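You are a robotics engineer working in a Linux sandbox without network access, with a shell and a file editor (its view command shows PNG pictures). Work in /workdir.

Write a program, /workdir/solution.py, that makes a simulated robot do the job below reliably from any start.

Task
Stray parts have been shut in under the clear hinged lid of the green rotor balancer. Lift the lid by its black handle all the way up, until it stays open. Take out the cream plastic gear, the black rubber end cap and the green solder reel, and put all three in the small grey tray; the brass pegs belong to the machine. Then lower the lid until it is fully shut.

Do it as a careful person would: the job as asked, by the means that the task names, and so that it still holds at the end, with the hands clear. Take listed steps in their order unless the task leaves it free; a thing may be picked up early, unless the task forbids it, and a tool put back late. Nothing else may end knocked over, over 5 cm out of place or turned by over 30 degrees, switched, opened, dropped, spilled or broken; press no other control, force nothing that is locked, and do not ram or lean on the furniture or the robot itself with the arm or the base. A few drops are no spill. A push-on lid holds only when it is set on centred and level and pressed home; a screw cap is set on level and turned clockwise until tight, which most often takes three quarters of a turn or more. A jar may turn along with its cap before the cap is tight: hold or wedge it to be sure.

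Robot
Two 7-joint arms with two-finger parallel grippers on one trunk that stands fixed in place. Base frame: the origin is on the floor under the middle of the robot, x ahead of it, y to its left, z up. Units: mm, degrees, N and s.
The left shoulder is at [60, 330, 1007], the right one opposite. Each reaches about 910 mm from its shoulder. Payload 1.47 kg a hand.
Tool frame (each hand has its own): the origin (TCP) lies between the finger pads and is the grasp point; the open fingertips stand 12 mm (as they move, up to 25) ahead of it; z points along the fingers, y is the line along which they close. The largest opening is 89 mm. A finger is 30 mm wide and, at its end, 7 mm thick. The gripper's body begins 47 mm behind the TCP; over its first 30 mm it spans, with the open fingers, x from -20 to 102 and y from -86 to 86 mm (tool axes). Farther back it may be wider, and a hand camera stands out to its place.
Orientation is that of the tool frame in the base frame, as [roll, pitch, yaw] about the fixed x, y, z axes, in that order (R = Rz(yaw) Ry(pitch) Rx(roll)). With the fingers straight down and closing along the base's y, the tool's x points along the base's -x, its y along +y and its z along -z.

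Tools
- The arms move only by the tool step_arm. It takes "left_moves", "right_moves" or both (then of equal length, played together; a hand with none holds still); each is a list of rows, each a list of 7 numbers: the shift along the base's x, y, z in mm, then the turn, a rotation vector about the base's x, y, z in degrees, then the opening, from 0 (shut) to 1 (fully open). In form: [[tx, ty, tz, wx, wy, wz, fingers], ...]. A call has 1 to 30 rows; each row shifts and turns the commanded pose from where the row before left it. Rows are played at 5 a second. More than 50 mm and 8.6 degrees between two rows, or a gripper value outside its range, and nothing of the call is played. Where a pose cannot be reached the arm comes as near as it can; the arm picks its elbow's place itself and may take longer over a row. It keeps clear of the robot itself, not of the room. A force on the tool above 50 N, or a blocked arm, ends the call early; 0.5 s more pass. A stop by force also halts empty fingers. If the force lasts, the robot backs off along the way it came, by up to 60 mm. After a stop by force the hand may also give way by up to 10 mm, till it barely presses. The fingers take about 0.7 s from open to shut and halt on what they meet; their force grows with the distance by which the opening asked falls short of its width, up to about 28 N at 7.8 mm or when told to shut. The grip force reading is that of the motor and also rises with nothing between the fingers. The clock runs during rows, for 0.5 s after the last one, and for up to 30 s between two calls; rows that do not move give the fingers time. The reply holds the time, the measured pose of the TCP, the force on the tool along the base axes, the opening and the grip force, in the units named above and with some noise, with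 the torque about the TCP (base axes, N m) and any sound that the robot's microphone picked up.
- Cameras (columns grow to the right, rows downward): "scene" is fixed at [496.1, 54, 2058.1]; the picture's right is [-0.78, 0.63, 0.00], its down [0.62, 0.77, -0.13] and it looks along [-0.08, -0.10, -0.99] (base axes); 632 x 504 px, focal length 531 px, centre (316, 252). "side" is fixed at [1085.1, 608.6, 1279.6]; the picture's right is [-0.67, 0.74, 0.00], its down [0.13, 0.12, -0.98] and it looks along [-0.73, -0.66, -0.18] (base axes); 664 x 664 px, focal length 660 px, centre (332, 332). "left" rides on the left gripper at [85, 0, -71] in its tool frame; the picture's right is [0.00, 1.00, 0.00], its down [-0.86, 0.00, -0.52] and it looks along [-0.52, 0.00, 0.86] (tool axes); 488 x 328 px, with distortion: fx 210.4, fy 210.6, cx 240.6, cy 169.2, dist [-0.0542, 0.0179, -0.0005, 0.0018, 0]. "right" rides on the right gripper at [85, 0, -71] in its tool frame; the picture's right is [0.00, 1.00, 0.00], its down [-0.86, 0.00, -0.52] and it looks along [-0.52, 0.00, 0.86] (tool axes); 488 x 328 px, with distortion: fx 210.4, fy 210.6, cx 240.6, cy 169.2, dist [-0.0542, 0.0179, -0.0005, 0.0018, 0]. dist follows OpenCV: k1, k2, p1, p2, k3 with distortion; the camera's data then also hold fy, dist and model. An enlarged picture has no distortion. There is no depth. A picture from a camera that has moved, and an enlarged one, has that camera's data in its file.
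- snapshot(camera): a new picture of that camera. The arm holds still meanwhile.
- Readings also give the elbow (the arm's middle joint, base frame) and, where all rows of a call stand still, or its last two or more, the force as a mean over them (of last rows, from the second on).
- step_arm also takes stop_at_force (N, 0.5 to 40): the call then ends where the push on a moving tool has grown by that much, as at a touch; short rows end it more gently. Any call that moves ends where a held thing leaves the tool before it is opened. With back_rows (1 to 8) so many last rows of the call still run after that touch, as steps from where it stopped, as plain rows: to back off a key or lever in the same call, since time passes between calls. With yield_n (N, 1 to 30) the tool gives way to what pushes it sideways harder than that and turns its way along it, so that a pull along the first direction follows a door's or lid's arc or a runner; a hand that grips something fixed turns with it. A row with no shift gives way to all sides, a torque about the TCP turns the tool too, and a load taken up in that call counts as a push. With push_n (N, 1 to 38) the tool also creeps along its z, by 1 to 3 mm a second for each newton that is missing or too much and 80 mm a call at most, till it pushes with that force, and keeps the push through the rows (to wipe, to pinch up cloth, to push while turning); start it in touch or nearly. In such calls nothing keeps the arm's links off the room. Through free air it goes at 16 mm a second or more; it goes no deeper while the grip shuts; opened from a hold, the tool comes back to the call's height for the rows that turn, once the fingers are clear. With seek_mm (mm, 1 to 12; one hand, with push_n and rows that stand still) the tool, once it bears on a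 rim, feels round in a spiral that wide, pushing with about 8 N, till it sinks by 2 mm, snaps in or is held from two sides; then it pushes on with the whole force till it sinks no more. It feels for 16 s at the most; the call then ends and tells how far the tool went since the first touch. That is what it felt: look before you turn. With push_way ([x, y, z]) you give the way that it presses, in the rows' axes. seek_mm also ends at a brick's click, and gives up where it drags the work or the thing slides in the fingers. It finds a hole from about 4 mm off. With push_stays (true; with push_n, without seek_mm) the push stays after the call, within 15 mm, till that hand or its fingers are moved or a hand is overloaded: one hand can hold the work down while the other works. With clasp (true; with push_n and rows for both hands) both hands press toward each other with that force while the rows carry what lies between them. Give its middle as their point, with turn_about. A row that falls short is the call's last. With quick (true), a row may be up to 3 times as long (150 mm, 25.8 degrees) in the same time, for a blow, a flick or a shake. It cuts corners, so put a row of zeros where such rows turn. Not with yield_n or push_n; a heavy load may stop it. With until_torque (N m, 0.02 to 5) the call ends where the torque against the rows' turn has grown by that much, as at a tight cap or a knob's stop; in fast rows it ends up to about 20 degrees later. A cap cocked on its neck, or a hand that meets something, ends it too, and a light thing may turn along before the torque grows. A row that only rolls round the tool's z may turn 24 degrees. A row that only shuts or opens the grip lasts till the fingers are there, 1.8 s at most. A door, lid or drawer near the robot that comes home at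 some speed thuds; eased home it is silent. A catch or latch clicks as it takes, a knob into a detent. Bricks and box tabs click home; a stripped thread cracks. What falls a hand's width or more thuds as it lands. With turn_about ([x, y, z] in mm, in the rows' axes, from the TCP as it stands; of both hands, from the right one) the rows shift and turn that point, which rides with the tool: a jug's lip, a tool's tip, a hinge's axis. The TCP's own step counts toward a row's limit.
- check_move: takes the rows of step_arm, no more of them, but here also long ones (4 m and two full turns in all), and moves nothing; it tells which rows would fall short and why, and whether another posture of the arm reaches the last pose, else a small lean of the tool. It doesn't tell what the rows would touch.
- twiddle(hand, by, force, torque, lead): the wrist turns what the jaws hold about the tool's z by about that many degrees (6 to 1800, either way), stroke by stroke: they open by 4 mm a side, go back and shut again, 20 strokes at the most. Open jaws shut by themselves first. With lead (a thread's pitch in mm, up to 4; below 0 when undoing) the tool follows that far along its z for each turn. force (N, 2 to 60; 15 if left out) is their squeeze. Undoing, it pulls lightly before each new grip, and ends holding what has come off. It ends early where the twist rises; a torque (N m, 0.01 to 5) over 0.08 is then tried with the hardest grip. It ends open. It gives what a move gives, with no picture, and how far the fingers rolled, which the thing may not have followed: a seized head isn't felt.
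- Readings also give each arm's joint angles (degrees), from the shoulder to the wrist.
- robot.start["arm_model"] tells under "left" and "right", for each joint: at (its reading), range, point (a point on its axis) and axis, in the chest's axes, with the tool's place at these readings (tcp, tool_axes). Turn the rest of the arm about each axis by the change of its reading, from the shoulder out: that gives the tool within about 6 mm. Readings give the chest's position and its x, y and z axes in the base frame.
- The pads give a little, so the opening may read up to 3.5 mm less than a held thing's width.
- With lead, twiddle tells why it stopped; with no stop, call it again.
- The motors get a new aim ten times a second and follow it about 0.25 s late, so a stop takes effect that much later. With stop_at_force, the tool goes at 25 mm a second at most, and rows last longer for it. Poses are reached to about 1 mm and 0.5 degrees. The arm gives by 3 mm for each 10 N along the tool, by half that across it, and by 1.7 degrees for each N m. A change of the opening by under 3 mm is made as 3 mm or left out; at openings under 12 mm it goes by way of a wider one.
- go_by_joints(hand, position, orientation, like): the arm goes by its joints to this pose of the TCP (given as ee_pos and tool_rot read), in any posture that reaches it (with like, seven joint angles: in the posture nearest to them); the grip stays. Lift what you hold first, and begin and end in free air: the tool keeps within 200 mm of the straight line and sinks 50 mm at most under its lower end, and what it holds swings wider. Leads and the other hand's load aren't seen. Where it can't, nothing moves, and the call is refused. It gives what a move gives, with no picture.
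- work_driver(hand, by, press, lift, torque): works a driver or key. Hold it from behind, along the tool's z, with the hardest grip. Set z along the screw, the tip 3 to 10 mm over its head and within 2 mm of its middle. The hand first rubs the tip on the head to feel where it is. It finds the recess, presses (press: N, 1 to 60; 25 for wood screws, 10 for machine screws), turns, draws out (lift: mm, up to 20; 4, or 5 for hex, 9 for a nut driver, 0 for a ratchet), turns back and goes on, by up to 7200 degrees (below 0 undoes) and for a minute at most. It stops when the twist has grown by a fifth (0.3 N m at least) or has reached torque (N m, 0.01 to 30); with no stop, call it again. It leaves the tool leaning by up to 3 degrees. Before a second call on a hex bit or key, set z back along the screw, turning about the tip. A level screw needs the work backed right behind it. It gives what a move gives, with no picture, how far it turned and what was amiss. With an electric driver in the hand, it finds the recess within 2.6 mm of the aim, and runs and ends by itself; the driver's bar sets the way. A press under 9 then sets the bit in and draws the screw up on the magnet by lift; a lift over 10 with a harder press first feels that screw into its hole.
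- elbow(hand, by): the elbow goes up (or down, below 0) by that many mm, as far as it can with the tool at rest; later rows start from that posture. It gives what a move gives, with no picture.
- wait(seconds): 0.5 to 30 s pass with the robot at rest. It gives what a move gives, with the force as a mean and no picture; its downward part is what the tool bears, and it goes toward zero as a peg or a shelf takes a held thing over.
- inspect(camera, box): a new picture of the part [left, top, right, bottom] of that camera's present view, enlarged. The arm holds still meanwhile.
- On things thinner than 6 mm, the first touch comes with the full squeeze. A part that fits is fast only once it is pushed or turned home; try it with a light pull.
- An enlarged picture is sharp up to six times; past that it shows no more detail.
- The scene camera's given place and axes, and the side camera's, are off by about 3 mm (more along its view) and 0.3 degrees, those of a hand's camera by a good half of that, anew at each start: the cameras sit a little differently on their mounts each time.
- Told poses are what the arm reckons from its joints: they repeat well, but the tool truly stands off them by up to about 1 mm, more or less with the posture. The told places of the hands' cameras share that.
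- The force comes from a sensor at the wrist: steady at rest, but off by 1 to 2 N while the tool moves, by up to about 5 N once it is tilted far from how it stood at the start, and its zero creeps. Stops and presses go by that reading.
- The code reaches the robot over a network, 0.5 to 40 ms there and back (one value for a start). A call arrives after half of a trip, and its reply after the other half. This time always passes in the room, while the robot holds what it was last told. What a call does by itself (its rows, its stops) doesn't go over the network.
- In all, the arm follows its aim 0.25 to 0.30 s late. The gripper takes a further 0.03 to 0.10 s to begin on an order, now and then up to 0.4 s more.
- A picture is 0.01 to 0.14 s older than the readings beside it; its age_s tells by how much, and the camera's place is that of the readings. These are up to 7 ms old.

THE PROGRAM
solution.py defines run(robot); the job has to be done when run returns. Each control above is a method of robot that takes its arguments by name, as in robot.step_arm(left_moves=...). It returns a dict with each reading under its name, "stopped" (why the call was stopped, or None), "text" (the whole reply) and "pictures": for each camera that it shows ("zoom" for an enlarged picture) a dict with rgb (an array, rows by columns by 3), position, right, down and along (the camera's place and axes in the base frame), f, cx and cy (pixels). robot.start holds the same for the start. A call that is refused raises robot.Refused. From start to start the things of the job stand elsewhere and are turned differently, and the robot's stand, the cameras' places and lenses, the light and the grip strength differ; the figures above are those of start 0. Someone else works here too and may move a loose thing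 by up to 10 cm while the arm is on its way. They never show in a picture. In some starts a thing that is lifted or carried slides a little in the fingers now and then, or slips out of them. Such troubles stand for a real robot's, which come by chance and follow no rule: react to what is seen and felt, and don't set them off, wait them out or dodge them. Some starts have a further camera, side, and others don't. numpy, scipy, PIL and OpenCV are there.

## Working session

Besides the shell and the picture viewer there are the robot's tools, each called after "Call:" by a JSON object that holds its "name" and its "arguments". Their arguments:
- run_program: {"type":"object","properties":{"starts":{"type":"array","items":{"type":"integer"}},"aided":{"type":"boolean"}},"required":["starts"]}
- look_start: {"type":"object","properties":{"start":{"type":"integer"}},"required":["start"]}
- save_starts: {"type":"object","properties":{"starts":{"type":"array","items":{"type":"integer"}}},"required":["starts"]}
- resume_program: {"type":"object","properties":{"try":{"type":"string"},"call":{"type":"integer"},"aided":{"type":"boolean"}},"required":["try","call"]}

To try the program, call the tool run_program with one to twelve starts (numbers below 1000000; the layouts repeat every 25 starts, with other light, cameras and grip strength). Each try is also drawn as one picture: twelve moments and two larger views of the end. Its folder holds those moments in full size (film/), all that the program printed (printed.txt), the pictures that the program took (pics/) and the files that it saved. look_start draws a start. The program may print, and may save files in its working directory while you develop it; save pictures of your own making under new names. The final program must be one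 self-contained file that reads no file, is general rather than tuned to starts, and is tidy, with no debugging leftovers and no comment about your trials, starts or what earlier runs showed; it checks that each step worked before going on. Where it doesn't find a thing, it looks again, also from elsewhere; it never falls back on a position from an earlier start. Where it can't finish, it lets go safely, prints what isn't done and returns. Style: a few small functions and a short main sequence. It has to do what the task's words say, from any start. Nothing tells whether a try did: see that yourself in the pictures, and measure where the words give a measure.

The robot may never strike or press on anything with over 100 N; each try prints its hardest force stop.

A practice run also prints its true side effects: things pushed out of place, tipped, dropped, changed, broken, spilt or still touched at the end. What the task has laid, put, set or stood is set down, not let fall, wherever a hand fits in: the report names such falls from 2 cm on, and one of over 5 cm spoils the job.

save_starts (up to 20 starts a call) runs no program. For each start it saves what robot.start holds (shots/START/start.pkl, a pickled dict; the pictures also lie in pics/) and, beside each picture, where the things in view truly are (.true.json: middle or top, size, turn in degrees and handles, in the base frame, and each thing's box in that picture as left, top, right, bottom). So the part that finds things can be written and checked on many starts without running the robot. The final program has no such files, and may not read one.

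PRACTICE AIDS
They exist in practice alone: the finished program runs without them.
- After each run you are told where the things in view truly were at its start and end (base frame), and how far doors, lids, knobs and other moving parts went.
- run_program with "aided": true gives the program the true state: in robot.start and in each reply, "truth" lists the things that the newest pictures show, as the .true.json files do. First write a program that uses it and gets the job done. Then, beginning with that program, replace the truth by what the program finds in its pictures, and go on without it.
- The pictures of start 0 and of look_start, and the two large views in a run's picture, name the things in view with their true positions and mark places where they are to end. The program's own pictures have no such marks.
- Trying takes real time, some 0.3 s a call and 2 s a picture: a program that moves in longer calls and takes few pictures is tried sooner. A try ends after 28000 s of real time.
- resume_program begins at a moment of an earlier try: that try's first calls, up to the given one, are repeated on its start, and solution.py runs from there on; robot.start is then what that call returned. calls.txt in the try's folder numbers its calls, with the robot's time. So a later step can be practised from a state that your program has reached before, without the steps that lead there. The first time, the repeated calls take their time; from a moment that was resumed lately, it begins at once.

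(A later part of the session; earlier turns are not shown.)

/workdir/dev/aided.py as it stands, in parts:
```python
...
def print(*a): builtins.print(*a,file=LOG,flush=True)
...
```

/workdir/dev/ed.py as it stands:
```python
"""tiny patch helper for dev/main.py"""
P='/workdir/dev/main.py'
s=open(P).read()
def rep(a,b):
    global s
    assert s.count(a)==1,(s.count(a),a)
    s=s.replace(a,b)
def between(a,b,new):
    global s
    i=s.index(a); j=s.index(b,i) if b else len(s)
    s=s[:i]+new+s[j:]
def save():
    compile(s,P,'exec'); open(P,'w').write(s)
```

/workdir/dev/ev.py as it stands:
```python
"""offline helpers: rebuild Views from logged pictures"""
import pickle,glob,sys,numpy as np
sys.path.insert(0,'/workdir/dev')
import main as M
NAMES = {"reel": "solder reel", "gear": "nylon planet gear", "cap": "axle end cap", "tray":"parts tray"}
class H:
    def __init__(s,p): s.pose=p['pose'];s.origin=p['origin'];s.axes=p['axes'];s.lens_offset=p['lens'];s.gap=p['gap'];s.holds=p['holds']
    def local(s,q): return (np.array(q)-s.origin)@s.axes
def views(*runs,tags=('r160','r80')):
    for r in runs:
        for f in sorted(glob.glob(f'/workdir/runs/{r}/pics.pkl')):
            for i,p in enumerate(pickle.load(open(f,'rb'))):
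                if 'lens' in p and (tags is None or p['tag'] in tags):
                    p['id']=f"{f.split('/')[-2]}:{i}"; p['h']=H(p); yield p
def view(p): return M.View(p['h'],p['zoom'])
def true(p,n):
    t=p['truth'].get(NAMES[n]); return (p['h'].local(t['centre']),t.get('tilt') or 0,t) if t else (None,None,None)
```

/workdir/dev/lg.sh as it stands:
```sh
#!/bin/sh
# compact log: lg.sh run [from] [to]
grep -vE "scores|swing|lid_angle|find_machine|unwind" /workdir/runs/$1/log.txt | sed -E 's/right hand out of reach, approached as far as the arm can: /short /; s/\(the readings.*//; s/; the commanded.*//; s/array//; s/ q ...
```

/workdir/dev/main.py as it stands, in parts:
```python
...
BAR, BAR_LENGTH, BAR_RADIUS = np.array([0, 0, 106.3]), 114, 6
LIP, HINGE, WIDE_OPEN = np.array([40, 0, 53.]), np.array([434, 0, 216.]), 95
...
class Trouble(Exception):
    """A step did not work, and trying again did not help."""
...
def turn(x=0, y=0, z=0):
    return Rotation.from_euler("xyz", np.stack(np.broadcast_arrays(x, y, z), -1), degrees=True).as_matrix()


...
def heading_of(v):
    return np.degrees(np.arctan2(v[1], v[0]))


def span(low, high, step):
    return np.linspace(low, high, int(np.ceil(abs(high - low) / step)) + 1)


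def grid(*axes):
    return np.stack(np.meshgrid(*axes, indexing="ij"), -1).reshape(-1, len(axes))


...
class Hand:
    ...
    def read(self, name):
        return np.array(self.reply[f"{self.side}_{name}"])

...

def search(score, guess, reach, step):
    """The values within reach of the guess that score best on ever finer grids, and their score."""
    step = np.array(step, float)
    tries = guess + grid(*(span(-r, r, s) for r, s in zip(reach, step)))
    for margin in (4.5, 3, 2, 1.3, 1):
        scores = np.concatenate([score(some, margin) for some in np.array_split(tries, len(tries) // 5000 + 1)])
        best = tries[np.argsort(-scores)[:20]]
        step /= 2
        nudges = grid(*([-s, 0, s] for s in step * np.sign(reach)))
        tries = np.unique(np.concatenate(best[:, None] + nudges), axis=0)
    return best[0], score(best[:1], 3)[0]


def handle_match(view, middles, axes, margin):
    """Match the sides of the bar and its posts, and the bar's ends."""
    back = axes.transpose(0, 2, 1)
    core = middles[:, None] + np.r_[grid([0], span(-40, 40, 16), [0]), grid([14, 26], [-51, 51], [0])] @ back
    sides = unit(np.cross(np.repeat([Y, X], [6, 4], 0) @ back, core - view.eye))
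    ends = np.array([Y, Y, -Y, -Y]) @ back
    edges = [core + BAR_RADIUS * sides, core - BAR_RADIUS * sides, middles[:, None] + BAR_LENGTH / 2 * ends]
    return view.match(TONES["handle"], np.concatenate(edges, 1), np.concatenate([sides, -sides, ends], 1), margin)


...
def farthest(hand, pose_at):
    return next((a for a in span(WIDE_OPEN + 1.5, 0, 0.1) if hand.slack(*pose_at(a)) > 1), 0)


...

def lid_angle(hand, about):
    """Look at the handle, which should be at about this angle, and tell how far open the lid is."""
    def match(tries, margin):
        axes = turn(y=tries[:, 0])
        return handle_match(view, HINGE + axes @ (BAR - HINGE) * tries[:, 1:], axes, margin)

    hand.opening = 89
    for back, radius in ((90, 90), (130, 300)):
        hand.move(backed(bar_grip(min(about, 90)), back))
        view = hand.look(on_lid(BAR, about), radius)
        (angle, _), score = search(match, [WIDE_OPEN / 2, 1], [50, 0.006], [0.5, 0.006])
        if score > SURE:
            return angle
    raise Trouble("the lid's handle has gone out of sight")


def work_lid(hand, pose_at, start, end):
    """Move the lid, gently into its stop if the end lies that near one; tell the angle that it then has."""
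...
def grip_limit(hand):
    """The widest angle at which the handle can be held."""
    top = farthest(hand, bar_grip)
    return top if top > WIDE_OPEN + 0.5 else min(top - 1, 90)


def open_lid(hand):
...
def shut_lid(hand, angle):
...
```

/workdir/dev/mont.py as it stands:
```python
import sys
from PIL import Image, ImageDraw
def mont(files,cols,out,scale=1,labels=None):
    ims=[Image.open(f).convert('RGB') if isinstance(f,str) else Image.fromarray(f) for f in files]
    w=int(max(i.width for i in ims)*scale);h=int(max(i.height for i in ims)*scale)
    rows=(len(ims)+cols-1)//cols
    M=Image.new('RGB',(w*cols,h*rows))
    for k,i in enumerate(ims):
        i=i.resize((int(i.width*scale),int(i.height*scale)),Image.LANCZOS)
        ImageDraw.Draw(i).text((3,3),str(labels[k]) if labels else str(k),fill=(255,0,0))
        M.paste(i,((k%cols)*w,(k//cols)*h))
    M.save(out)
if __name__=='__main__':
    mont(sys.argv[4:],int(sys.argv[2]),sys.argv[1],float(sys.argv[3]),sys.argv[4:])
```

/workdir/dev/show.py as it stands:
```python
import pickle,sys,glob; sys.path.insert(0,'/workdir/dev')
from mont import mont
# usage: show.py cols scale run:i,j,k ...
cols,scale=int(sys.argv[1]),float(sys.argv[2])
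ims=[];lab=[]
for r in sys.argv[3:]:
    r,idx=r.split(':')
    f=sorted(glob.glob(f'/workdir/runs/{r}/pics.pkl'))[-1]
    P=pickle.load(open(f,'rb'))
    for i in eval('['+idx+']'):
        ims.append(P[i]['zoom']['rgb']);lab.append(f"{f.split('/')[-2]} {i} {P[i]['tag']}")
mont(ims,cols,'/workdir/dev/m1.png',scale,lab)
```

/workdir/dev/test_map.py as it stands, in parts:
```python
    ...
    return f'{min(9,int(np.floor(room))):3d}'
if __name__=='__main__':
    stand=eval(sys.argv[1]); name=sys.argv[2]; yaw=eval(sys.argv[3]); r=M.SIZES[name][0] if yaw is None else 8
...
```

```bash
cd /workdir; cat runs/018_start113/log.txt | cut -c1-190; grep -h find_machine runs/01[5-8]_*/log.txt | sed -E 's/ #.*//'; python3 dev/show.py 4 0.55 018_start113:0,1,2,3,4,5,6,7
```

```text
   scores [0.97]
   scores [1.0]
   scores [1.0]
   scores [1.0]
find_machine [] -> origin err [ 0.8 -0.1 -0.1] yaw 0.84 lens [-0.   0.9  0. ] #16 t 18.5 p [-107.    1.  212.] gap 88.8 q [48, -50, 4, 163, -45, 46, -12]
swing ['bar_grip', 0, 90.0, 2] -> 90.0 lid 90.2 F [-5.8 -3.6 -7.2] #32 t 46.4 p [309. -27. 653.] gap 11.5 q [24, 22, -11, 49, -23, 35, -64]
swing ['bar_grip', 90.0, 90, 0.2] -> 90 lid 90.2 F [-5.8 -3.6 -7.2] #32 t 46.4 p [309. -27. 653.] gap 11.5 q [24, 22, -11, 49, -23, 35, -64]
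   scores [0.82]
lid_angle [] -> 88.9 lid 90.2 F [0.  0.7 0. ] #37 t 51.2 p [227. -22. 670.] gap 88.8 q [31, 4, -11, 71, -35, 33, -54]
swing ['bar_push', 87.9, 93.5, 1] -> 93.5 lid 93.3 F [-6.8  0.2 -0.2] #42 t 60.5 p [314. -41. 657.] gap 0.0 q [21, 17, -9, 67, 8, 6, -95]
swing ['bar_push', 93.5, 96.5, 0.2] -> 95.0 lid 95.0 F [-4.   0.5 -1. ] #44 t 64.4 p [327. -41. 659.] gap 0.0 q [19, 21, -7, 64, 9, 4, -96]
   scores [0.57]
lid_angle [95.0] -> 93.7 lid 95.0 F [0.1 0.7 0. ] #48 t 67.3 p [226. -21. 671.] gap 88.8 q [46, 4, -27, 72, -33, 32, -55]
   unwind 49 [46, 4, -27] -> [27, 3, -6, 72, -36, 33, -54] []
swing ['bar_push', 92.7, 93.5, 1] -> 93.5 lid 95.0 F [-0.2  0.7  0.1] #54 t 77.2 p [318. -41. 654.] gap 0.0 q [15, 18, -2, 67, 0, 6, -88]
swing ['bar_push', 93.5, 96.5, 0.2] -> 95.0 lid 95.0 F [-0.4  0.8  0.2] #56 t 80.9 p [327. -41. 655.] gap 0.0 q [14, 20, -2, 65, 0, 3, -89]
   scores [0.51]
lid_angle [95.0] -> 93.7 lid 95.0 F [-0.2  0.8  0. ] #60 t 83.7 p [227. -22. 671.] gap 88.8 q [36, 4, -17, 71, -35, 33, -55]
swing ['bar_push', 92.7, 93.5, 1] -> 93.5 lid 95.0 F [-0.3  0.9  0. ] #65 t 92.0 p [316. -42. 655.] gap 0.0 q [20, 18, -8, 67, 8, 6, -96]
swing ['bar_push', 93.5, 96.5, 0.2] -> 95.0 lid 95.0 F [-2.6  0.4  0.9] #67 t 95.8 p [327. -42. 657.] gap 0.0 q [19, 21, -7, 64, 9, 4, -96]
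   scores [0.54]
lid_angle [95.0] -> 93.6 lid 95.0 F [-0.1  0.6  0.1] #71 t 98.7 p [227. -21. 671.] gap 88.8 q [46, 4, -27, 72, -34, 32, -55]
   unwind 72 [46, 4, -27] -> [28, 4, -8, 71, -36, 33, -54] []
swing ['bar_push', 92.6, 93.5, 1] -> 93.5 lid 95.0 F [-0.1  0.7  0.1] #77 t 108.6 p [316. -42. 654.] gap 0.0 q [15, 17, -2, 67, 1, 6, -90]
swing ['bar_push', 93.5, 96.5, 0.2] -> 95.0 lid 95.0 F [-3.8 -0.3 -1.3] #79 t 112.0 p [327. -42. 655.] gap 0.0 q [14, 20, -2, 65, 1, 4, -91]
   scores [0.54]
lid_angle [95.0] -> 93.6 lid 95.0 F [-0.2  0.7  0.4] #83 t 114.9 p [226. -22. 671.] gap 88.8 q [35, 4, -16, 71, -35, 33, -55]
   scores [0.51]
find_machine [] -> origin err [ 0.8  0.6 -0.5] yaw 0.38 lens [-2.   1.  -0.7]
find_machine [] -> origin err [-0.3 -0.2 -0.3] yaw 0.47 lens [-2.8  0.1 -1. ]
find_machine [] -> origin err [ 0.3 -0.3 -0.9] yaw -0.37 lens [-1.7  0.2 -0.6]
find_machine [] -> origin err [-0.8  0.6 -0.5] yaw -0.09 lens [-1.6 -0.6 -0.6]
find_machine [] -> origin err [ 1.5  0.6 -0.8] yaw 0.19 lens [-0.6  0.3 -0.1]
find_machine [] -> origin err [ 0.8 -1.8 -1.5] yaw 0.28 lens [1.8 0.4 0.7]
find_machine [] -> origin err [-1.9  0.2  0.5] yaw -0.09 lens [ 0.7 -0.3  0.3]
find_machine [] -> origin err [-0.7 -1.  -0.1] yaw -0.19 lens [ 0.1 -0.8  0. ]
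find_machine [] -> origin err [-2.5  0.9  1.3] yaw -0.19 lens [ 0.2 -0.1  0.1]
find_machine [] -> origin err [-0.9 -0.8 -0.3] yaw -0.19 lens [1.7 0.9 0.7]
find_machine [] -> origin err [-0.7 -0.9 -0.6] yaw 0.09 lens [ 0.8 -0.3  0.3]
find_machine [] -> origin err [ 1.4 -0.8 -0.8] yaw 0.47 lens [-1.8  0.6 -0.7]
find_machine [] -> origin err [ 0.8 -0.1 -0.1] yaw 0.84 lens [-0.   0.9  0. ]
```

View /workdir/dev/m1.png

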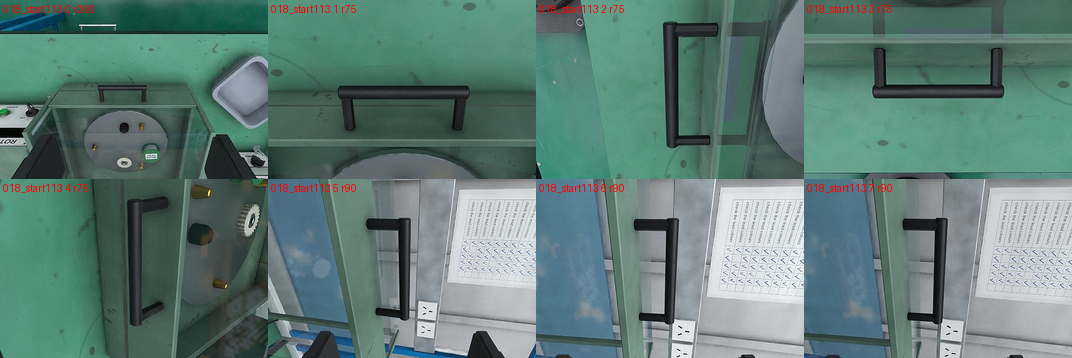

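```bash
cd /workdir/dev; cat > test_yaw.py <<'E'
from ev import *
import collections
from multiprocessing import Pool
def search(score, guess, reach, step, margins, keep):
    step = np.array(step, float)
    tries = guess + M.grid(*(M.span(-r, r, s) for r, s in zip(reach, step)))
    for margin in margins:
        scores = np.concatenate([score(some, margin) for some in np.array_split(tries, len(tries) // 5000 + 1)])
        best = tries[np.argsort(-scores)[:20]]
        step /= 2
        nudges = M.grid(*([-s, 0, s] for s in step * np.sign(reach)))
        tries = np.unique(np.concatenate(best[:, None] + nudges), axis=0)
    return best[:keep].mean(0), score(best[:1], 3)[0]
V=[((4.5,3,2,1.3,1),1),((4.5,3,2,1.3,1),20),((4.5,3,2,1.3,.8,.5),1),((4.5,3,2,1.3,.8,.5),10),((4.5,3,2,1.3,.8,.5,.3),10)]
def job(p):
    v=view(p); out=[]
    for m,k in V:
        f,s=search(lambda t,m: M.handle_match(v,t[:,:3],M.turn(z=t[:,3]),m),np.r_[M.BAR,0],[24,24,24,6],[6,8,12,6],m,k)
        out.append(f[3]+M.heading_of(p['axes'][:,0]))
    return p['id'],out
if __name__=='__main__':
    P=list(views('01[0-8]_*',tags=('r75',)))
    with Pool() as pool: R=pool.map(job,P,4)
    D=collections.defaultdict(list)
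    for i,o in R: D[i.split(':')[0]].append(o)
    A=np.array([v for v in D.values() if len(v)==4]); print(A.shape)
    np.set_printoptions(precision=2,suppress=True,linewidth=200)
    for k,v in enumerate(V):
        a=A[:,:,k]; print(v,'per view mean',a.mean(0),'sd',a.std(0),'| avg4 rms %.2f max %.2f'%(np.sqrt((a.mean(1)**2).mean()),abs(a.mean(1)).max()),'| avg3 rms %.2f max %.2f'%(np.sqrt((a[:,:3].mean(1)**2).mean()),abs(a[:,:3].mean(1)).max()))
E
time python3 test_yaw.py
```

```text
(26, 4, 5)
((4.5, 3, 2, 1.3, 1), 1) per view mean [ 0.42  0.85 -0.23 -0.49] sd [0.83 0.38 0.38 0.44] | avg4 rms 0.34 max 0.84 | avg3 rms 0.49 max 1.12
((4.5, 3, 2, 1.3, 1), 20) per view mean [ 0.2   0.76 -0.09 -0.47] sd [0.31 0.35 0.28 0.33] | avg4 rms 0.24 max 0.43 | avg3 rms 0.35 max 0.59
((4.5, 3, 2, 1.3, 0.8, 0.5), 1) per view mean [ 0.24  0.24  0.09 -0.19] sd [0.51 0.31 0.39 0.51] | avg4 rms 0.29 max 0.52 | avg3 rms 0.33 max 0.62
((4.5, 3, 2, 1.3, 0.8, 0.5), 10) per view mean [ 0.24  0.17  0.02 -0.2 ] sd [0.46 0.3  0.34 0.48] | avg4 rms 0.26 max 0.48 | avg3 rms 0.28 max 0.51
((4.5, 3, 2, 1.3, 0.8, 0.5, 0.3), 10) per view mean [ 0.25  0.18  0.06 -0.32] sd [0.42 0.26 0.33 0.6 ] | avg4 rms 0.27 max 0.51 | avg3 rms 0.26 max 0.48
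real	0m9.982s
user	0m18.083s
sys	0m0.613s
```

```bash
cd /workdir/dev; python3 - <<'E'
from ed import *
between('def search(','def handle_match','''def search(score, guess, reach, step):
    """The values within reach of the guess that score best on ever finer grids, and their score."""
    tries = guess + grid(*(span(-r, r, s) for r, s in zip(reach, step)))
    nudges = grid(*([-s, 0, s] for s in step * np.sign(reach)))
    for level, margin in enumerate((4.5, 3, 2, 1.3, 1), 1):
        scores = np.concatenate([score(some, margin) for some in np.array_split(tries, len(tries) // 5000 + 1)])
        best = tries[np.argsort(-scores)[:20]]
        tries = np.unique(np.concatenate(best[:, None] + nudges / 2 ** level), axis=0)
    found = best[(abs(best - best[0]) <= step).all(1)].mean(0)
    return found, score(found[None], 3)[0]


''')
rep('''        return handle_match(view, HINGE + axes @ (BAR - HINGE) * tries[:, 1:], axes, margin)''',
'''        return handle_match(view, HINGE + axes @ (BAR - HINGE) * tries[:, 1:2] + Y * tries[:, 2:], axes, margin)''')
rep('''        (angle, _), score = search(match, [WIDE_OPEN / 2, 1], [50, 0.006], [0.5, 0.006])''',
'''        (angle, *_), score = search(match, [WIDE_OPEN / 2, 1, 0], [50, 0.006, 8], [0.5, 0.006, 4])''')
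save()
E
cat > test_lid.py <<'E'
from ev import *
from multiprocessing import Pool
def job(p):
    view_=view(p)
    def match(tries, margin):
        axes = M.turn(y=tries[:, 0])
        return M.handle_match(view_, M.HINGE + axes @ (M.BAR - M.HINGE) * tries[:, 1:2] + M.Y * tries[:, 2:], axes, margin)
    f,s=M.search(match, [M.WIDE_OPEN / 2, 1, 0], [50, 0.006, 8], [0.5, 0.006, 4])
    return p['id'],p['truth']['rotor balancer guard']['now'],f,s,M.heading_of(p['axes'][:,0])
if __name__=='__main__':
    P=list(views('01[0-8]_*',tags=('r90',)))
    with Pool() as pool: R=pool.map(job,P,4)
    for lo,hi in ((-1,5),(5,92),(92,96)):
        r=[x for x in R if lo<x[1]<=hi]; e=np.array([x[2][0]-x[1] for x in r]); s=np.array([x[3] for x in r])
        print((lo,hi),len(r),'err mean %.2f sd %.2f min %.2f max %.2f'%(e.mean(),e.std(),e.min(),e.max()),'score min %.2f med %.2f'%(s.min(),np.median(s)))
        for k in np.argsort(-abs(e))[:3]: print('   ',r[k][0],r[k][1],r[k][2].round(3),round(r[k][3],2),round(r[k][4],2))
E
time python3 test_lid.py
```

```text
(-1, 5) 25 err mean -0.44 sd 0.33 min -1.06 max 0.15 score min 0.68 med 0.72
    011_start37:23 -0.0 [-1.062  0.99  -2.638] 0.68 -0.19
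    017_start81:43 -0.0 [-0.889  0.989 -2.975] 0.74 -0.09
    011_start27:23 -0.0 [-0.853  0.991 -2.375] 0.74 0.09
(5, 92) 45 err mean -0.01 sd 0.23 min -0.46 max 0.54 score min 0.87 med 0.91
    011_start37:21 90.0 [90.542  0.995 -2.275] 0.87 -0.19
    011_start35:5 88.3 [87.838  1.003  0.   ] 0.94 0.09
    018_start103:47 89.5 [89.912  0.998 -1.1  ] 0.94 -0.19
(92, 96) 54 err mean -0.54 sd 5.34 min -39.41 max 0.81 score min 0.04 med 0.94
    015_start56:148 95.0 [55.594  0.995 -3.162] 0.04 0.47
    018_start103:6 95.0 [95.812  0.998 -1.   ] 0.95 -0.19
    018_start103:46 95.0 [95.716  0.998 -0.9  ] 0.96 -0.19
real	0m2.321s
user	0m3.888s
sys	0m0.286s
```

```bash
cd /workdir/dev; python3 - <<'E'
from ed import *
between('def lid_angle(','    hand.opening = 89\n    for back','''def lid_angle(hand, about):
    """Look at the handle, which should be at about this angle, and tell how far open the lid is."""
    def match(tries, margin):
        axes, drift = turn(y=tries[:, 2]), tries * [1, 1, 0] * (0.2 + tries[:, 2:] / WIDE_OPEN)
        return handle_match(view, HINGE + np.einsum("nij,nj->ni", axes, BAR + drift - HINGE), axes, margin)

''')
rep('''        (angle, *_), score = search(match, [WIDE_OPEN / 2, 1, 0], [50, 0.006, 8], [0.5, 0.006, 4])''',
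'''        (*_, angle), score = search(match, [0, 0, WIDE_OPEN / 2], [3, 6, 50], [3, 3, 0.5])''')
save()
E
python3 - <<'E'
s=open('test_lid.py').read()
a=s.index('        axes = M.turn'); b=s.index('    return p[')
s=s[:a]+'''        axes, drift = M.turn(y=tries[:, 2]), tries * [1, 1, 0] * (0.2 + tries[:, 2:] / 95)
        return M.handle_match(view_, M.HINGE + np.einsum("nij,nj->ni", axes, M.BAR + drift - M.HINGE), axes, margin)
    f,s=M.search(match, [0, 0, 47.5], [3, 6, 50], [3, 3, 0.5]); f=f[::-1]
'''+s[b:]
s=s.replace("tags=('r90',)))","tags=('r90',))); P=[p for p in P if 'start56' not in p['id']]")
open('test_lid.py','w').write(s)
E
python3 test_lid.py; python3 show.py 3 0.7 011_start37:23 017_start81:43 011_start27:23
```

```text
(-1, 5) 25 err mean -0.17 sd 0.23 min -0.53 max 0.28 score min 0.69 med 0.72
    011_start28:43 -0.0 [-0.531 -4.031  5.484] 0.7 0.0
    011_start29:22 -0.0 [-0.531 -5.653  5.278] 0.73 -0.0
    011_start30:130 -0.0 [-0.531 -5.588  5.409] 0.7 0.47
(5, 92) 44 err mean -0.03 sd 0.26 min -0.52 max 0.56 score min 0.87 med 0.91
    011_start37:21 90.0 [90.558 -1.856  2.053] 0.89 -0.19
    018_start109:48 88.4 [87.878 -1.931 -1.875] 0.91 0.47
    011_start35:5 88.3 [ 8.7786e+01 -4.7000e-02 -1.2660e+00] 0.94 0.09
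(92, 96) 52 err mean 0.19 sd 0.30 min -0.57 max 0.83 score min 0.85 med 0.94
    018_start103:6 95.0 [95.827 -0.816  0.703] 0.95 -0.19
    018_start103:46 95.0 [95.756 -0.769  0.769] 0.96 -0.19
    017_start81:41 95.0 [95.717 -1.556  1.434] 0.93 -0.09
```

View /workdir/dev/m1.png

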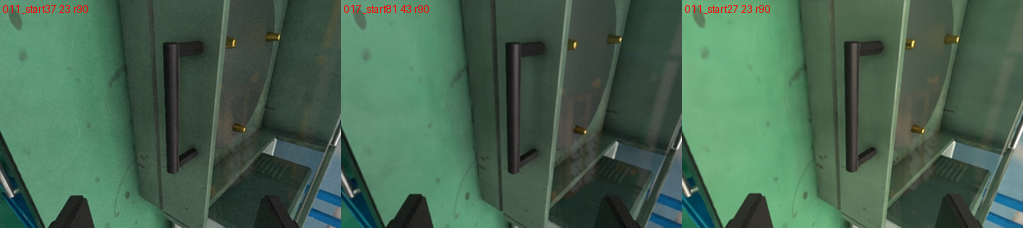

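```bash
cd /workdir/dev; python3 - <<'E'
from ed import *
between('def open_lid(','def shut_lid(','''def open_lid(hand):
    """Lift the lid by its handle as far as it goes; tell the angle at which it stays."""
    angle, limit, end = 0, grip_limit(hand), farthest(hand, bar_push)
    for _ in range(4):
        if angle < limit - 2 or limit > WIDE_OPEN:
            angle = work_lid(hand, bar_grip, min(angle, WIDE_OPEN), limit)
        else:
            angle = work_lid(hand, bar_push, min(angle, WIDE_OPEN), end)
        if angle > min(end, WIDE_OPEN) - 1.2:
            break
    if angle < WIDE_OPEN - 4:
        raise Trouble(f"the lid stays at {angle:.0f} degrees")
    return angle


''')
save()
E
cd ..; sh dev/lg.sh 018_start103 | grep -n "" | tail -42 | grep -v " pic " | cut -c1-150; echo; sh dev/lg.sh 018_start104 | grep -v " pic .*\]$" | sed -E 's/\[[-0-9., ]{18,}\] //' | cut -c1-130 | head -64
```

```text
47:put ['cap'] true (([174., 302., 16.]), 90) hdg 41 #184 t 323.8 p [168 301 93.] gap 27.5
51:touch_down [35] -> -1.7 #200 t 349.3 p [280 -25 89.] gap 71.2
52:pick ['reel'] -> True true (([286., -26., 80.]), 0) hdg 24 #202 t 352.0 p [279 -26 95.] gap 55.7
53: DROP 204 at [172.5 115.3 128 ] []
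54:put ['reel'] true (([187., 107., 80.]), 0) hdg 37 #205 t 359.4 p [172 115 128.] gap 0.0
57:touch_down [35] -> -1.2 #216 t 377.9 p [182 108 88.] gap 71.5
58:pick ['reel'] -> True true (([187., 108., 80.]), 0) hdg 32 #218 t 380.4 p [182 107 95.] gap 55.7
59: DROP 220 at [163.2 129.8 139.3] []
60:put ['reel'] true (([167., 135., 74.]), 24) hdg 35 #221 t 385.6 p [163 130 139.] gap 0.0
63:touch_down [60.0] -> -0.4 #232 t 404.4 p [162 135 77.] gap 64.8
64:pick ['reel'] -> True true (([165., 136., 74.]), 25) hdg 96 #234 t 407.1 p [164 134 83.] gap 53.1
65: ! 235 ['stopped in row 5 (right hand): the held thing left the tool
66:put ['reel'] true (([163., 135., 73.]), 22) hdg 95 #236 t 409.8 p [161 135 141.] gap 0.0
69:touch_down [60.0] -> -0.3 #246 t 427.8 p [159 135 75.] gap 64.8
70:pick ['reel'] -> True true (([161., 136., 74.]), 24) hdg 96 #248 t 430.4 p [160 135 80.] gap 53.1
72:touch_down [56.0] -> 15.7 #254 t 443.5 p [107 337 50.] gap 53.1
74:touch_down [56.0] -> 15.6 #261 t 455.4 p [107 337 50.] gap 53.1
77:touch_down [56.0] -> 15.5 #272 t 475.3 p [107 339 50.] gap 53.1
78:touch_down [60.0] -> 18.3 #276 t 486.6 p [161 135 99.] gap 53.1
79:put TROUBLE the reel finds no place in the tray #281 t 495.5 p [162 115 155.] gap 62.7
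83:touch_down [60.0] -> 2.7 #294 t 515.4 p [159 132 81.] gap 64.3
84:pick ['reel'] -> True true (([160., 137., 74.]), 24) hdg 96 #296 t 518.1 p [159 131 86.] gap 53.1
86:touch_down [56.0] -> 4.2 #303 t 533.4 p [106 338 45.] gap 53.1
87:put ['reel'] true (([110., 337., 18.]), 0) hdg 51 #306 t 537.9 p [106 337 102.] gap 62.4

 ! 43 ['stopped in row 13 (right hand): the force on the tool passed its limit at 50 N 
 pic 7 #53 at [218 0 66.] gear [187 84 66.] err 2 cap [257 102 66.] err 2 reel [299 -29 66.] err 2
 pic 8 #57 at [ 80 330 0] tray [ 24 300 0.] err 1
 pic 9 #60 at [187 84 66.] gear [188 83 66.] err 1
touch_down [35] -> -1.8 #64 t 97.1 p [184 82 91.] gap 62.8
pick ['gear'] -> True true (([189., 84., 72.]), 0) hdg 24 #66 t 99.8 p [184 81 96.] gap 46.1
 DROP 68 at [ 76.8 207.2 139.2] []
put ['gear'] true (([ 83., 194., 22.]), 90) hdg 61 #69 t 108.3 p [ 77 207 139.] gap 0.0
 pic 10 #73 at [ 77 207 4.] tray [ 24 302 0.] err 1
 pic 11 #76 at [218 0 66.] cap [257 102 66.] err 2 reel [299 -29 66.] err 2
 pic 12 #79 at [ 80 330 0.] tray [ 24 302 0.] err 1
 pic 15 #88 at [ 0 200 0.] tray [ 24 302 0.] err 1
 pic 17 #94 at [ 77 207 4.] tray [ 24 301 0.] err 1 gear [ 82 192 0.] err 2
 pic 19 #103 at [ 82 192 0.] tray [ 25 301 0.] err 1
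 pic 20 #108 at [218 0 66.] cap [257 102 66.] err 2 reel [299 -29 66.] err 2
 pic 21 #112 at [ 80 330 0.] tray [ 24 302 0.] err 1
 pic 22 #115 at [200 280 0.] gear [ 82 192 0.] err 2
touch_down [110.0] -> 86.7 #119 t 190.0 p [ 82 197 116.] gap 64.1
pick ['gear'] -> False true (([ 83., 194., 22.]), 90) hdg -88 #120 t 192.9 p [ 81 197 225.] gap 64.1
 pic 23 #125 at [ 82 192 0.] tray [ 24 302 0.] err 1
 pic 24 #129 at [218 0 66.] cap [257 102 66.] err 2 reel [299 -29 66.] err 2
 pic 25 #133 at [ 80 330 0.] tray [ 24 301 0.] err 1
 pic 26 #137 at [200 280 0.] gear [ 82 192 0.] err 2
 pic 28 #143 at [ 82 192 0.] tray [ 24 302 0.] err 1
 pic 29 #146 at [218 0 66.] cap [257 102 66.] err 2 reel [299 -29 66.] err 2
 pic 30 #149 at [ 80 330 0.] tray [ 24 301 0.] err 2
 pic 31 #152 at [200 280 0.] gear [ 82 192 0.] err 2
touch_down [110.0] -> 96.3 #155 t 250.1 p [ 83 189 125.] gap 56.9
pick ['gear'] -> False true (([ 83., 194., 22.]), 90) hdg 96 #156 t 253.1 p [ 82 189 234.] gap 56.9
 pic 32 #159 at [ 82 192 0.] tray [ 24 302 0.] err 1
 pic 33 #162 at [218 0 66.] cap [257 102 66.] err 3 reel [299 -29 66.] err 2
 pic 34 #165 at [ 80 330 0.] tray [ 24 302 0.] err 2
 pic 35 #168 at [200 280 0.] gear [ 82 192 0.] err 2
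 pic 37 #176 at [ 82 192 0.] tray [ 24 302 0.] err 1
 pic 38 #180 at [218 0 66.] cap [257 102 66.] err 3 reel [299 -29 66.] err 2
 pic 39 #184 at [ 80 330 0.] tray [ 24 302 0.] err 1
 pic 40 #188 at [200 280 0.] gear [ 82 192 0.] err 2
touch_down [110.0] -> 86.6 #191 t 317.4 p [ 82 197 116.] gap 64.1
pick ['gear'] -> False true (([ 83., 194., 22.]), 90) hdg -88 #192 t 320.4 p [ 82 196 225.] gap 64.1
 pic 41 #197 at [ 82 192 0.] tray [ 24 302 0.] err 1
 pic 42 #201 at [218 0 66.] cap [257 102 66.] err 2 reel [299 -29 66.] err 2
 pic 43 #205 at [ 80 330 0.] tray [ 24 301 0.] err 1
 pic 44 #209 at [200 280 0.] gear [ 82 193 0.] err 1
 pic 46 #217 at [ 82 193 0.] tray [ 24 302 0.] err 1
 pic 47 #221 at [218 0 66.] cap [257 103 66.] err 2 reel [299 -29 66.] err 1
 pic 48 #224 at [ 80 330 0.] tray [ 24 301 0.] err 1
 pic 49 #227 at [200 280 0.] gear [ 82 192 0.] err 2
touch_down [110.0] -> 96.5 #230 t 386.0 p [ 83 190 125.] gap 56.9
pick ['gear'] -> False true (([ 83., 194., 22.]), 90) hdg 96 #231 t 388.9 p [ 83 189 235.] gap 56.9
 pic 50 #234 at [ 82 192 0.] tray [ 24 302 0.] err 1
 pic 51 #237 at [218 0 66.] cap [257 102 66.] err 2 reel [299 -29 66.] err 1
 pic 52 #240 at [ 80 330 0.] tray [ 24 301 0.] err 1
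 pic 53 #243 at [200 280 0.] gear [ 82 192 0.] err 2
 pic 55 #249 at [ 82 192 0.] tray [ 24 302 0.] err 1
 pic 56 #253 at [218 0 66.] cap [257 103 66.] err 2 reel [299 -29 66.] err 1
 pic 57 #256 at [ 80 330 0.] tray [ 24 301 0.] err 1
 pic 58 #259 at [200 280 0.] gear [ 82 192 0.] err 2
touch_down [110.0] -> 98.0 #262 t 439.3 p [ 77 192 129.] gap 22.9
pick ['gear'] -> False true (([ 83., 194., 22.]), 90) hdg 8 #263 t 442.3 p [ 76 191 239.] gap 22.9
 pic 59 #266 at [ 82 192 0.] tray [ 24 302 0.] err 1
 pic 60 #270 at [218 0 66.] cap [257 102 66.] err 2 reel [299 -29 66.] err 1
 pic 61 #273 at [ 80 330 0.] tray [ 24 301 0.] err 1
 pic 62 #276 at [200 280 0.] gear [ 82 192 0.] err 2
 pic 64 #283 at [ 82 192 0.] tray [ 24 301 0.] err 1
```

```bash
cd /workdir; head -22 runs/018_start104/log.txt | cut -c1-330; sed -n 36,50p runs/018_start104/calls.txt; for r in 017_start77 018_start113 018_start103 018_start109 017_start81; do echo $r; grep -E "swing \['bar_push" runs/$r/log.txt | head -2| cut -c1-200; done
```

```text
   scores [0.97]
   scores [0.99]
   scores [1.0]
   scores [1.0]
find_machine [] -> origin err [-0.9 -0.8 -0.3] yaw -0.19 lens [1.7 0.9 0.7] #16 t 18.9 p [-105.   -1.  213.] gap 88.7 q [48, -51, 4, 163, -45, 46, -13]
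swing ['bar_grip', 0, 90.0, 2] -> 90.0 lid 89.6 F [-6.7  0.3 -4.9] #32 t 47.5 p [308. -21. 652.] gap 11.5 q [24, 21, -10, 52, -24, 34, -63]
swing ['bar_grip', 90.0, 90, 0.2] -> 90 lid 89.6 F [-6.7  0.3 -4.9] #32 t 47.5 p [308. -21. 652.] gap 11.5 q [24, 21, -10, 52, -24, 34, -63]
   scores [0.82]
lid_angle [] -> 89.5 lid 89.6 F [-0.5  0.   0.9] #37 t 52.0 p [226. -22. 671.] gap 88.7 q [31, 3, -11, 72, -37, 34, -53]
swing ['bar_push', 88.5, 93.5, 1] -> 93.5 lid 92.9 F [-7.1 -0.7 -0.5] #42 t 61.5 p [314. -41. 656.] gap 0.0 q [22, 16, -11, 69, 4, 6, -91]
   ! 43 ['stopped in row 13 (right hand): the force on the tool passed its limit at 50 N (the readings are from after the stop); the commanded pose is now the m']
swing ['bar_push', 93.5, 96.5, 0.2] -> 95.0 lid 95.0 F [-3.6 -0.7 -1.1] #44 t 65.5 p [330. -42. 657.] gap 0.0 q [19, 20, -9, 64, 6, 4, -93]
   scores [0.94]
lid_angle [95.0] -> 95.1 lid 95.0 F [-0.4  0.1  0.8] #48 t 68.4 p [227. -22. 671.] gap 88.7 q [46, 3, -27, 72, -35, 33, -54]
   unwind 50 [55, -22, -24] -> [34, -20, -8, 107, -1, 67, -3] []
   scores [0.94]
   pic 7 #53 at [218.   0.  66.] [0.06, 0.9, 1.0, 0.95, 1.0] gear [187.  84.  66.] err 2 cap [257. 102.  66.] err 2 reel [299. -29.  66.] err 2
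   unwind 54 [40, -12, -30] -> [15, -10, -8, 127, 31, 37, -56] []
   pic 8 #57 at [ 80 330   0] [0.87, -1.0, 0.07, 0.26, 0.31, 0.31] tray [ 24. 300.   0.] err 1
   pic 9 #60 at [187.  84.  66.] [0.07, -1.0, 0.07, 0.19, -1.0, 1.0] gear [188.  83.  66.] err 1
touch_down [35] -> -1.8 #64 t 97.1 p [184.  82.  91.] gap 62.8 q [31, 23, -5, 107, 2, 30, 2]
pick ['gear'] -> True true (array([189.,  84.,  72.]), 0) hdg 24 #66 t 99.8 p [184.  81.  96.] gap 46.1 q [31, 23, -5, 106, 2, 31, 1]
36 52.0 s snapshot
37 52.0 s inspect
38 54.2 s step_arm
39 55.6 s step_arm
40 58.4 s step_arm
41 59.5 s step_arm
42 61.5 s step_arm
43 64.5 s step_arm
44 65.5 s wait
45 66.8 s step_arm
46 68.4 s step_arm
47 68.4 s snapshot
48 68.5 s inspect
49 72.1 s step_arm
50 73.2 s go_by_joints
017_start77
swing ['bar_push', 88.0, 93.5, 1] -> 93.5 lid 93.3 F [-8.5 -4.9 -2.3] #42 t 61.5 p [315. -41. 655.] gap 0.0 q [21, 17, -10, 68, 7, 6, -94]
swing ['bar_push', 93.5, 96.5, 0.2] -> 95.0 lid 95.0 F [-3.7 -4.7  0.7] #44 t 65.5 p [328. -42. 655.] gap 0.0 q [19, 20, -8, 65, 8, 3, -95]
018_start113
swing ['bar_push', 87.9, 93.5, 1] -> 93.5 lid 93.3 F [-6.8  0.2 -0.2] #42 t 60.5 p [314. -41. 657.] gap 0.0 q [21, 17, -9, 67, 8, 6, -95]
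swing ['bar_push', 93.5, 96.5, 0.2] -> 95.0 lid 95.0 F [-4.   0.5 -1. ] #44 t 64.4 p [327. -41. 659.] gap 0.0 q [19, 21, -7, 64, 9, 4, -96]
018_start103
swing ['bar_push', 88.8, 93.5, 1] -> 93.5 lid 92.9 F [-8.5  0.1 -1.2] #42 t 60.9 p [313. -40. 657.] gap 0.0 q [29, 8, -14, 78, -29, 6, -59]
swing ['bar_push', 93.5, 96.5, 0.2] -> 95.0 lid 95.0 F [-5.1 -0.2 -2.1] #44 t 65.3 p [329. -41. 659.] gap 0.0 q [28, 12, -15, 74, -29, 3, -58]
018_start109
swing ['bar_push', 86.5, 93.5, 1] -> 93.5 lid 93.2 F [-7.5  2.7  2.1] #42 t 62.7 p [313. -41. 658.] gap 0.0 q [0, 30, 15, 50, -2, 12, -95]
swing ['bar_push', 93.5, 96.2, 0.2] -> 94.8 lid 95.0 F [-4.5  3.   0.1] #44 t 66.7 p [327. -41. 660.] gap 0.0 q [1, 36, 15, 41, -3, 12, -96]
017_start81
swing ['bar_push', 88.8, 93.5, 1] -> 93.5 lid 92.9 F [-6.8 -0.7 -1.4] #42 t 61.6 p [314. -40. 655.] gap 0.0 q [29, 8, -14, 78, -29, 6, -59]
swing ['bar_push', 93.5, 96.5, 0.2] -> 95.0 lid 95.0 F [-2.6 -0.6  1.1] #44 t 66.1 p [330. -40. 656.] gap 0.0 q [28, 12, -15, 75, -29, 2, -58]
```

```bash
cd /workdir; cat > solution.py <<'E'
import numpy as np
def run(robot):
    for i in range(20):
        r = robot.step_arm(right_moves=[[0.99, 0, 0.17, 0, 0, 0, 0], [0] * 7, [0] * 7])
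        print(i + 1, r["right_ee_pos"], r["right_wrist_force"], r["stopped"])
        if r["stopped"] or np.linalg.norm(r["right_wrist_force"]) > 30:
            break
E
```

```text
(no output)
```

Call:
{"name": "resume_program", "arguments": {"try": "018_start104", "call": 42, "aided": true}}

```text
start 104: the program ran to its end; ended at 85 s after 20 calls; force stops 0; side effects: balancer guard is still touched; picture: runs/019_start104/film.png
truly, at the start (base frame, mm): rotor balancer guard middle [630.0, -130.0, 983.0], turned to -0.0 degrees (shut 0.0, open 95.0); nylon planet gear middle [630.0, -47.0, 872.0], turned 53.0 degrees; parts tray middle [467.0, 170.0, 825.0], turned 91.0 degrees; axle end cap middle [700.0, -28.0, 878.0], turned 79.0 degrees; solder reel middle [741.0, -160.0, 881.0], turned 174.0 degrees; rotor balancer power switch middle [528.0, -379.0, 870.0], turned to -0.0 degrees (shut 0.0, open 90.0); rotor balancer start button middle [533.0, -455.0, 870.0], slid to -0.0 (shut 0.0, open 4.0); gauss meter probe arm middle [717.0, 500.0, 1096.0], turned to 75.0 degrees (shut 0.0, open 75.0)
truly, at the end (base frame, mm): rotor balancer guard middle [864.0, -130.0, 1264.0], turned to 95.0 degrees (shut 0.0, open 95.0); nylon planet gear middle [630.0, -47.0, 872.0], turned 53.0 degrees; parts tray middle [467.0, 170.0, 825.0], turned 91.0 degrees; axle end cap middle [700.0, -28.0, 878.0], turned 79.0 degrees; solder reel middle [741.0, -160.0, 881.0], turned 174.0 degrees
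truly, parts that move: rotor balancer guard turns from 0 (shut) to 95 (open) degrees: -0 at the start, -0 to 95 on the way, 95 at the end; rotor balancer power switch turns from 0 (shut) to 90 (open) degrees: -0 at the start, -0 to -0 on the way, -0 at the end; rotor balancer start button slides from 0 (shut) to 4 (open) mm: -0 at the start, -0 to -0 on the way, -0 at the end; gauss meter probe arm turns from 0 (shut) to 75 (open) degrees: 75 at the start, 75 to 75 on the way, 75 at the end; rotor balancer spindle turns from 0 (shut) to 360 (open) degrees: -0 at the start, -0 to -0 on the way, -0 at the end; rotor bench rules drawer slides from 0 (shut) to 332 (open) mm: 0 at the start, 0 to 0 on the way, 0 at the end; rotor balancer stop button slides from 0 (shut) to 4 (open) mm: -0 at the start, -0 to -0 on the way, -0 at the end
1 [756.7, -173.0, 1455.8] [-7.3, -0.7, -0.9] None
2 [756.8, -173.0, 1455.8] [-6.9, -0.7, -0.6] None
3 [758.4, -173.0, 1456.4] [-7.2, -0.3, -1.0] None
4 [758.5, -173.0, 1456.4] [-6.8, -0.3, -0.8] None
5 [760.3, -173.2, 1456.4] [-7.2, -0.2, -0.8] None
6 [761.1, -172.9, 1456.7] [-7.3, -0.4, -1.0] None
7 [761.6, -172.9, 1457.0] [-7.3, -0.4, -0.9] None
8 [763.8, -172.9, 1457.3] [-6.9, -0.5, -1.2] None
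9 [763.9, -172.9, 1457.3] [-6.7, -0.4, -1.2] None
10 [765.6, -173.2, 1457.5] [-7.1, -0.7, -1.1] None
11 [766.1, -172.9, 1457.7] [-7.2, -0.8, -1.0] None
12 [766.8, -172.9, 1457.9] [-7.1, -0.9, -0.9] None
13 [768.6, -172.9, 1458.3] [-7.1, -0.9, -0.7] None
14 [769.3, -173.1, 1458.3] [-7.2, -0.9, -0.9] None
15 [769.9, -173.1, 1458.4] [-7.2, -1.0, -0.8] None
16 [770.8, -173.0, 1458.6] [-8.1, 0.0, -1.5] None
17 [770.9, -172.9, 1458.7] [-12.1, -1.1, -3.3] None
18 [770.9, -172.9, 1458.7] [-15.2, -1.2, -4.7] None
19 [770.9, -172.9, 1458.8] [-18.1, -1.2, -6.0] None
20 [771.0, -172.9, 1458.8] [-21.1, -1.3, -1.2] None
```

```bash
cd /workdir; sh dev/lg.sh 018_start109 | sed -E 's/\[[-0-9., ]{18,}\] //' | grep -E "tray|pick|put|touch|DROP|!" | cut -c1-125 | tail -42
```

```text
touch_down [35] -> -1.2 #177 t 320.8 p [162 -5 94.] gap 41.2
pick ['cap'] -> True true (([167., -5., 79.]), 180) hdg 16 #179 t 323.6 p [162 -5 98.] gap 17.2
 DROP 181 at [ 75.6 191.5 141.8] ['heard: thud']
put ['cap'] true (([131., 317., 13.]), 180) hdg 34 #182 t 333.2 p [ 76 191 142.] gap 0.0
 pic 27 #188 at [ 26 364 0.] tray [ 26 364 0.] err 1 gear [ 74 335 4.] err 2
 pic 29 #195 at [134 323 0.] tray [ 25 365 0.] err 1 gear [ 72 336 4.] err 1 cap [132 319 0.] err 3
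touch_down [60.0] -> 1.5 #199 t 361.3 p [131 318 31.] gap 41.2
pick ['cap'] -> True true (([133., 318., 13.]), 176) hdg 48 #201 t 368.4 p [131 318 35.] gap 22.0
 DROP 203 at [ 66.7 332.7 94 ] []
put ['cap'] true (([112., 340., 14.]), 90) hdg 43 #204 t 375.7 p [ 67 333 94.] gap 0.0
 pic 30 #208 at [ 67 333 4.] tray [ -8 383 0.] err 1 gear [ -0 355 4.] err 0 cap [113 341 0.] err 2
 pic 32 #215 at [113 341 0.] tray [ -8 383 0.] err 1 gear [ -1 355 4.] err 1 cap [112 341 0.] err 1
touch_down [60.0] -> -1.1 #219 t 410.1 p [113 337 29.] gap 40.7
pick ['cap'] -> True true (([114., 341., 14.]), 91) hdg -40 #221 t 412.6 p [113 336 32.] gap 20.0
 pic 33 #224 at [ -8 383 0.] [0.8, -1.0, 0.99] tray [ -6 382 0.] err 2 gear [ -0 353 4.] err 2
touch_down [56.0] -> 0.4 #228 t 430.6 p [ 38 390 36.] gap 20.0
put ['cap'] true (([ 34., 389., 18.]), 90) hdg 51 #231 t 435.1 p [ 37 390 94.] gap 30.0
 pic 34 #235 at [ 37 390 4.] tray [ -8 383 0.] err 1 gear [ -0 355 4.] err 1 cap [ 35 388 4.] err 1
touch_down [35] -> -1.8 #246 t 460.6 p [185 73 89.] gap 70.8
pick ['reel'] -> True true (([189., 74., 82.]), 0) hdg 16 #248 t 463.9 p [185 73 95.] gap 54.7
 DROP 250 at [139.9 137.7 139.6] []
put ['reel'] true (([136., 140., 78.]), 90) hdg 31 #251 t 469.4 p [140 138 140.] gap 0.0
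 pic 38 #258 at [ -8 383 0.] tray [ -7 383 0.] err 0 gear [ 0 355 4.] err 0 cap [ 35 388 4.] err 1
touch_down [60.0] -> -1.7 #265 t 493.4 p [137 137 70.] gap 72.8
pick ['reel'] -> True true (([137., 140., 78.]), 90) hdg 96 #267 t 495.9 p [137 137 75.] gap 62.9
 DROP 269 at [ 83.6 217.9 135.4] []
put ['reel'] true (([ 94., 312., 28.]), 90) hdg 94 #270 t 502.6 p [ 84 218 135.] gap 0.0
 pic 41 #277 at [ -7 383 0.] tray [ -7 383 0.] err 1 gear [ 1 355 4.] err 1 cap [ 34 389 4.] err 1 reel [ 98 312 0.] err 4
 ! 282 ['short row 10 (row 10: the arm is stretched; short by 2.0 mm and 7.0 degrees)']
 ! 283 ['short row 2 (row 2: the arm is stretched; short by 4.0 mm and 3.0 degrees)']
touch_down [60.0] -> 117.8 #284 t 524.1 p [ 74 285 144.] gap 72.8
 ! 285 ['short row 1 (row 1: the arm is stretched; short by 7.0 mm and 0.0 degrees)']
pick ['reel'] -> False true (([ 94., 312., 28.]), 90) hdg -119 #286 t 526.3 p [ 73 284 147.] gap 72.8
 ! 287 ['short row 7 (row 7: joint 7 at its end (1 is at the shoulder); short by 3.0 mm and 6.0 degrees)']
 pic 43 #290 at [ 95 312 0.] tray [ -8 384 0.] err 1 gear [ 0 356 4.] err 1 cap [ 34 391 4.] err 1 reel [ 97 312 0.] err 3
 ! 291 ['short row 1 (row 1: joint 7 at its end (1 is at the shoulder); short by 7.0 mm and 4.0 degrees)']
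touch_down [60.0] -> -1.1 #302 t 561.7 p [ 99 309 20.] gap 71.5
pick ['reel'] -> True true (([ 94., 312., 28.]), 90) hdg -48 #304 t 564.5 p [ 98 308 27.] gap 55.6
 pic 45 #308 at [ -8 384 0.] tray [ -9 384 0.] err 2 gear [ 1 353 4.] err 2 cap [ 35 387 4.] err 4
touch_down [56.0] -> -0.1 #312 t 584.0 p [-23 416 31.] gap 55.6
put ['reel'] true (([-25., 411., 32.]), 90) hdg 61 #315 t 588.6 p [-23 416 88.] gap 65.2
 pic 46 #321 at [-23 416 4.] tray [ -7 383 0.] err 1 gear [ 1 355 4.] err 1 cap [ 35 389 4.] err 1 reel [-25 412 4.] err 1
```

```bash
cd /workdir; grep -n "def work_lid" -A 62 dev/main.py
```

```text
499:def work_lid(hand, pose_at, start, end):
500-    """Move the lid, gently into its stop if the end lies that near one; tell the angle that it then has."""
501-    pushing = pose_at is bar_push
502-    start -= pushing
503-    hand.unwind(backed(hand.pose, 120))
504-    hand.grip(0 if pushing else 26)
505-    hand.move(backed(pose_at(start), 45))
506-    if hand.move(pose_at(start), step=5, stop_at_force=7):
507-        hand.grip(0)
508-        if pushing or (hand.holds and hand.gap < 2 * BAR_RADIUS + 3):
509-            near = np.clip(end, min(1.5, start), max(WIDE_OPEN - 1.5, start))
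510-            start = swing(hand, pose_at, start, near, 2 if pose_at is bar_grip else 1)
511-            if start == near:
512-                start = swing(hand, pose_at, near, end, 0.2, stop_at_force=10)
513-    if not pushing:
514-        hand.grip(26)
515-    hand.move(backed(hand.pose, 50))
516-    return lid_angle(hand, np.clip(start, 0, WIDE_OPEN))
517-
518-
519-def grip_limit(hand):
520-    """The widest angle at which the handle can be held."""
521-    top = farthest(hand, bar_grip)
522-    return top if top > WIDE_OPEN + 0.5 else min(top - 1, 90)
523-
524-
525-def open_lid(hand):
526-    """Lift the lid by its handle as far as it goes; tell the angle at which it stays."""
527-    angle, limit, end = 0, grip_limit(hand), farthest(hand, bar_push)
528-    for _ in range(4):
529-        if angle < limit - 2 or limit > WIDE_OPEN:
530-            angle = work_lid(hand, bar_grip, min(angle, WIDE_OPEN), limit)
531-        else:
532-            angle = work_lid(hand, bar_push, min(angle, WIDE_OPEN), end)
533-        if angle > min(end, WIDE_OPEN) - 1.2:
534-            break
535-    if angle < WIDE_OPEN - 4:
536-        raise Trouble(f"the lid stays at {angle:.0f} degrees")
537-    return angle
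538-
539-
540-def shut_lid(hand, angle):
541-    angle, limit = lid_angle(hand, angle), grip_limit(hand)
542-    for _ in range(5):
543-        if angle > limit + 0.8:
544-            angle = work_lid(hand, lip_grip, angle, limit - 0.5)
545-        else:
546-            angle = work_lid(hand, bar_grip, angle, -1.5)
547-        if angle < 0.7:
548-            return
549-    raise Trouble(f"the lid stays open by {angle:.0f} degrees")
550-
551-
552-# ---------------------------------------------------------------- the parts
553-
554-BEFORE_LID = np.array([40, 0, 400.]), downward(30, 25)
555-GATE = np.array([120, 70, TRAVEL_HEIGHT + 10.]), downward(45, 28)
556-
557-
558-def hover(hand, point, axes):
559-    """Where the hand comes from, and looks from, on its way down to these poses."""
560-    rise = np.maximum(80, TRAVEL_HEIGHT - point[..., 2:])
561-    return point + rise * Z - 35 * unit((point - hand.shoulder) * [1, 1, 0]), axes
```

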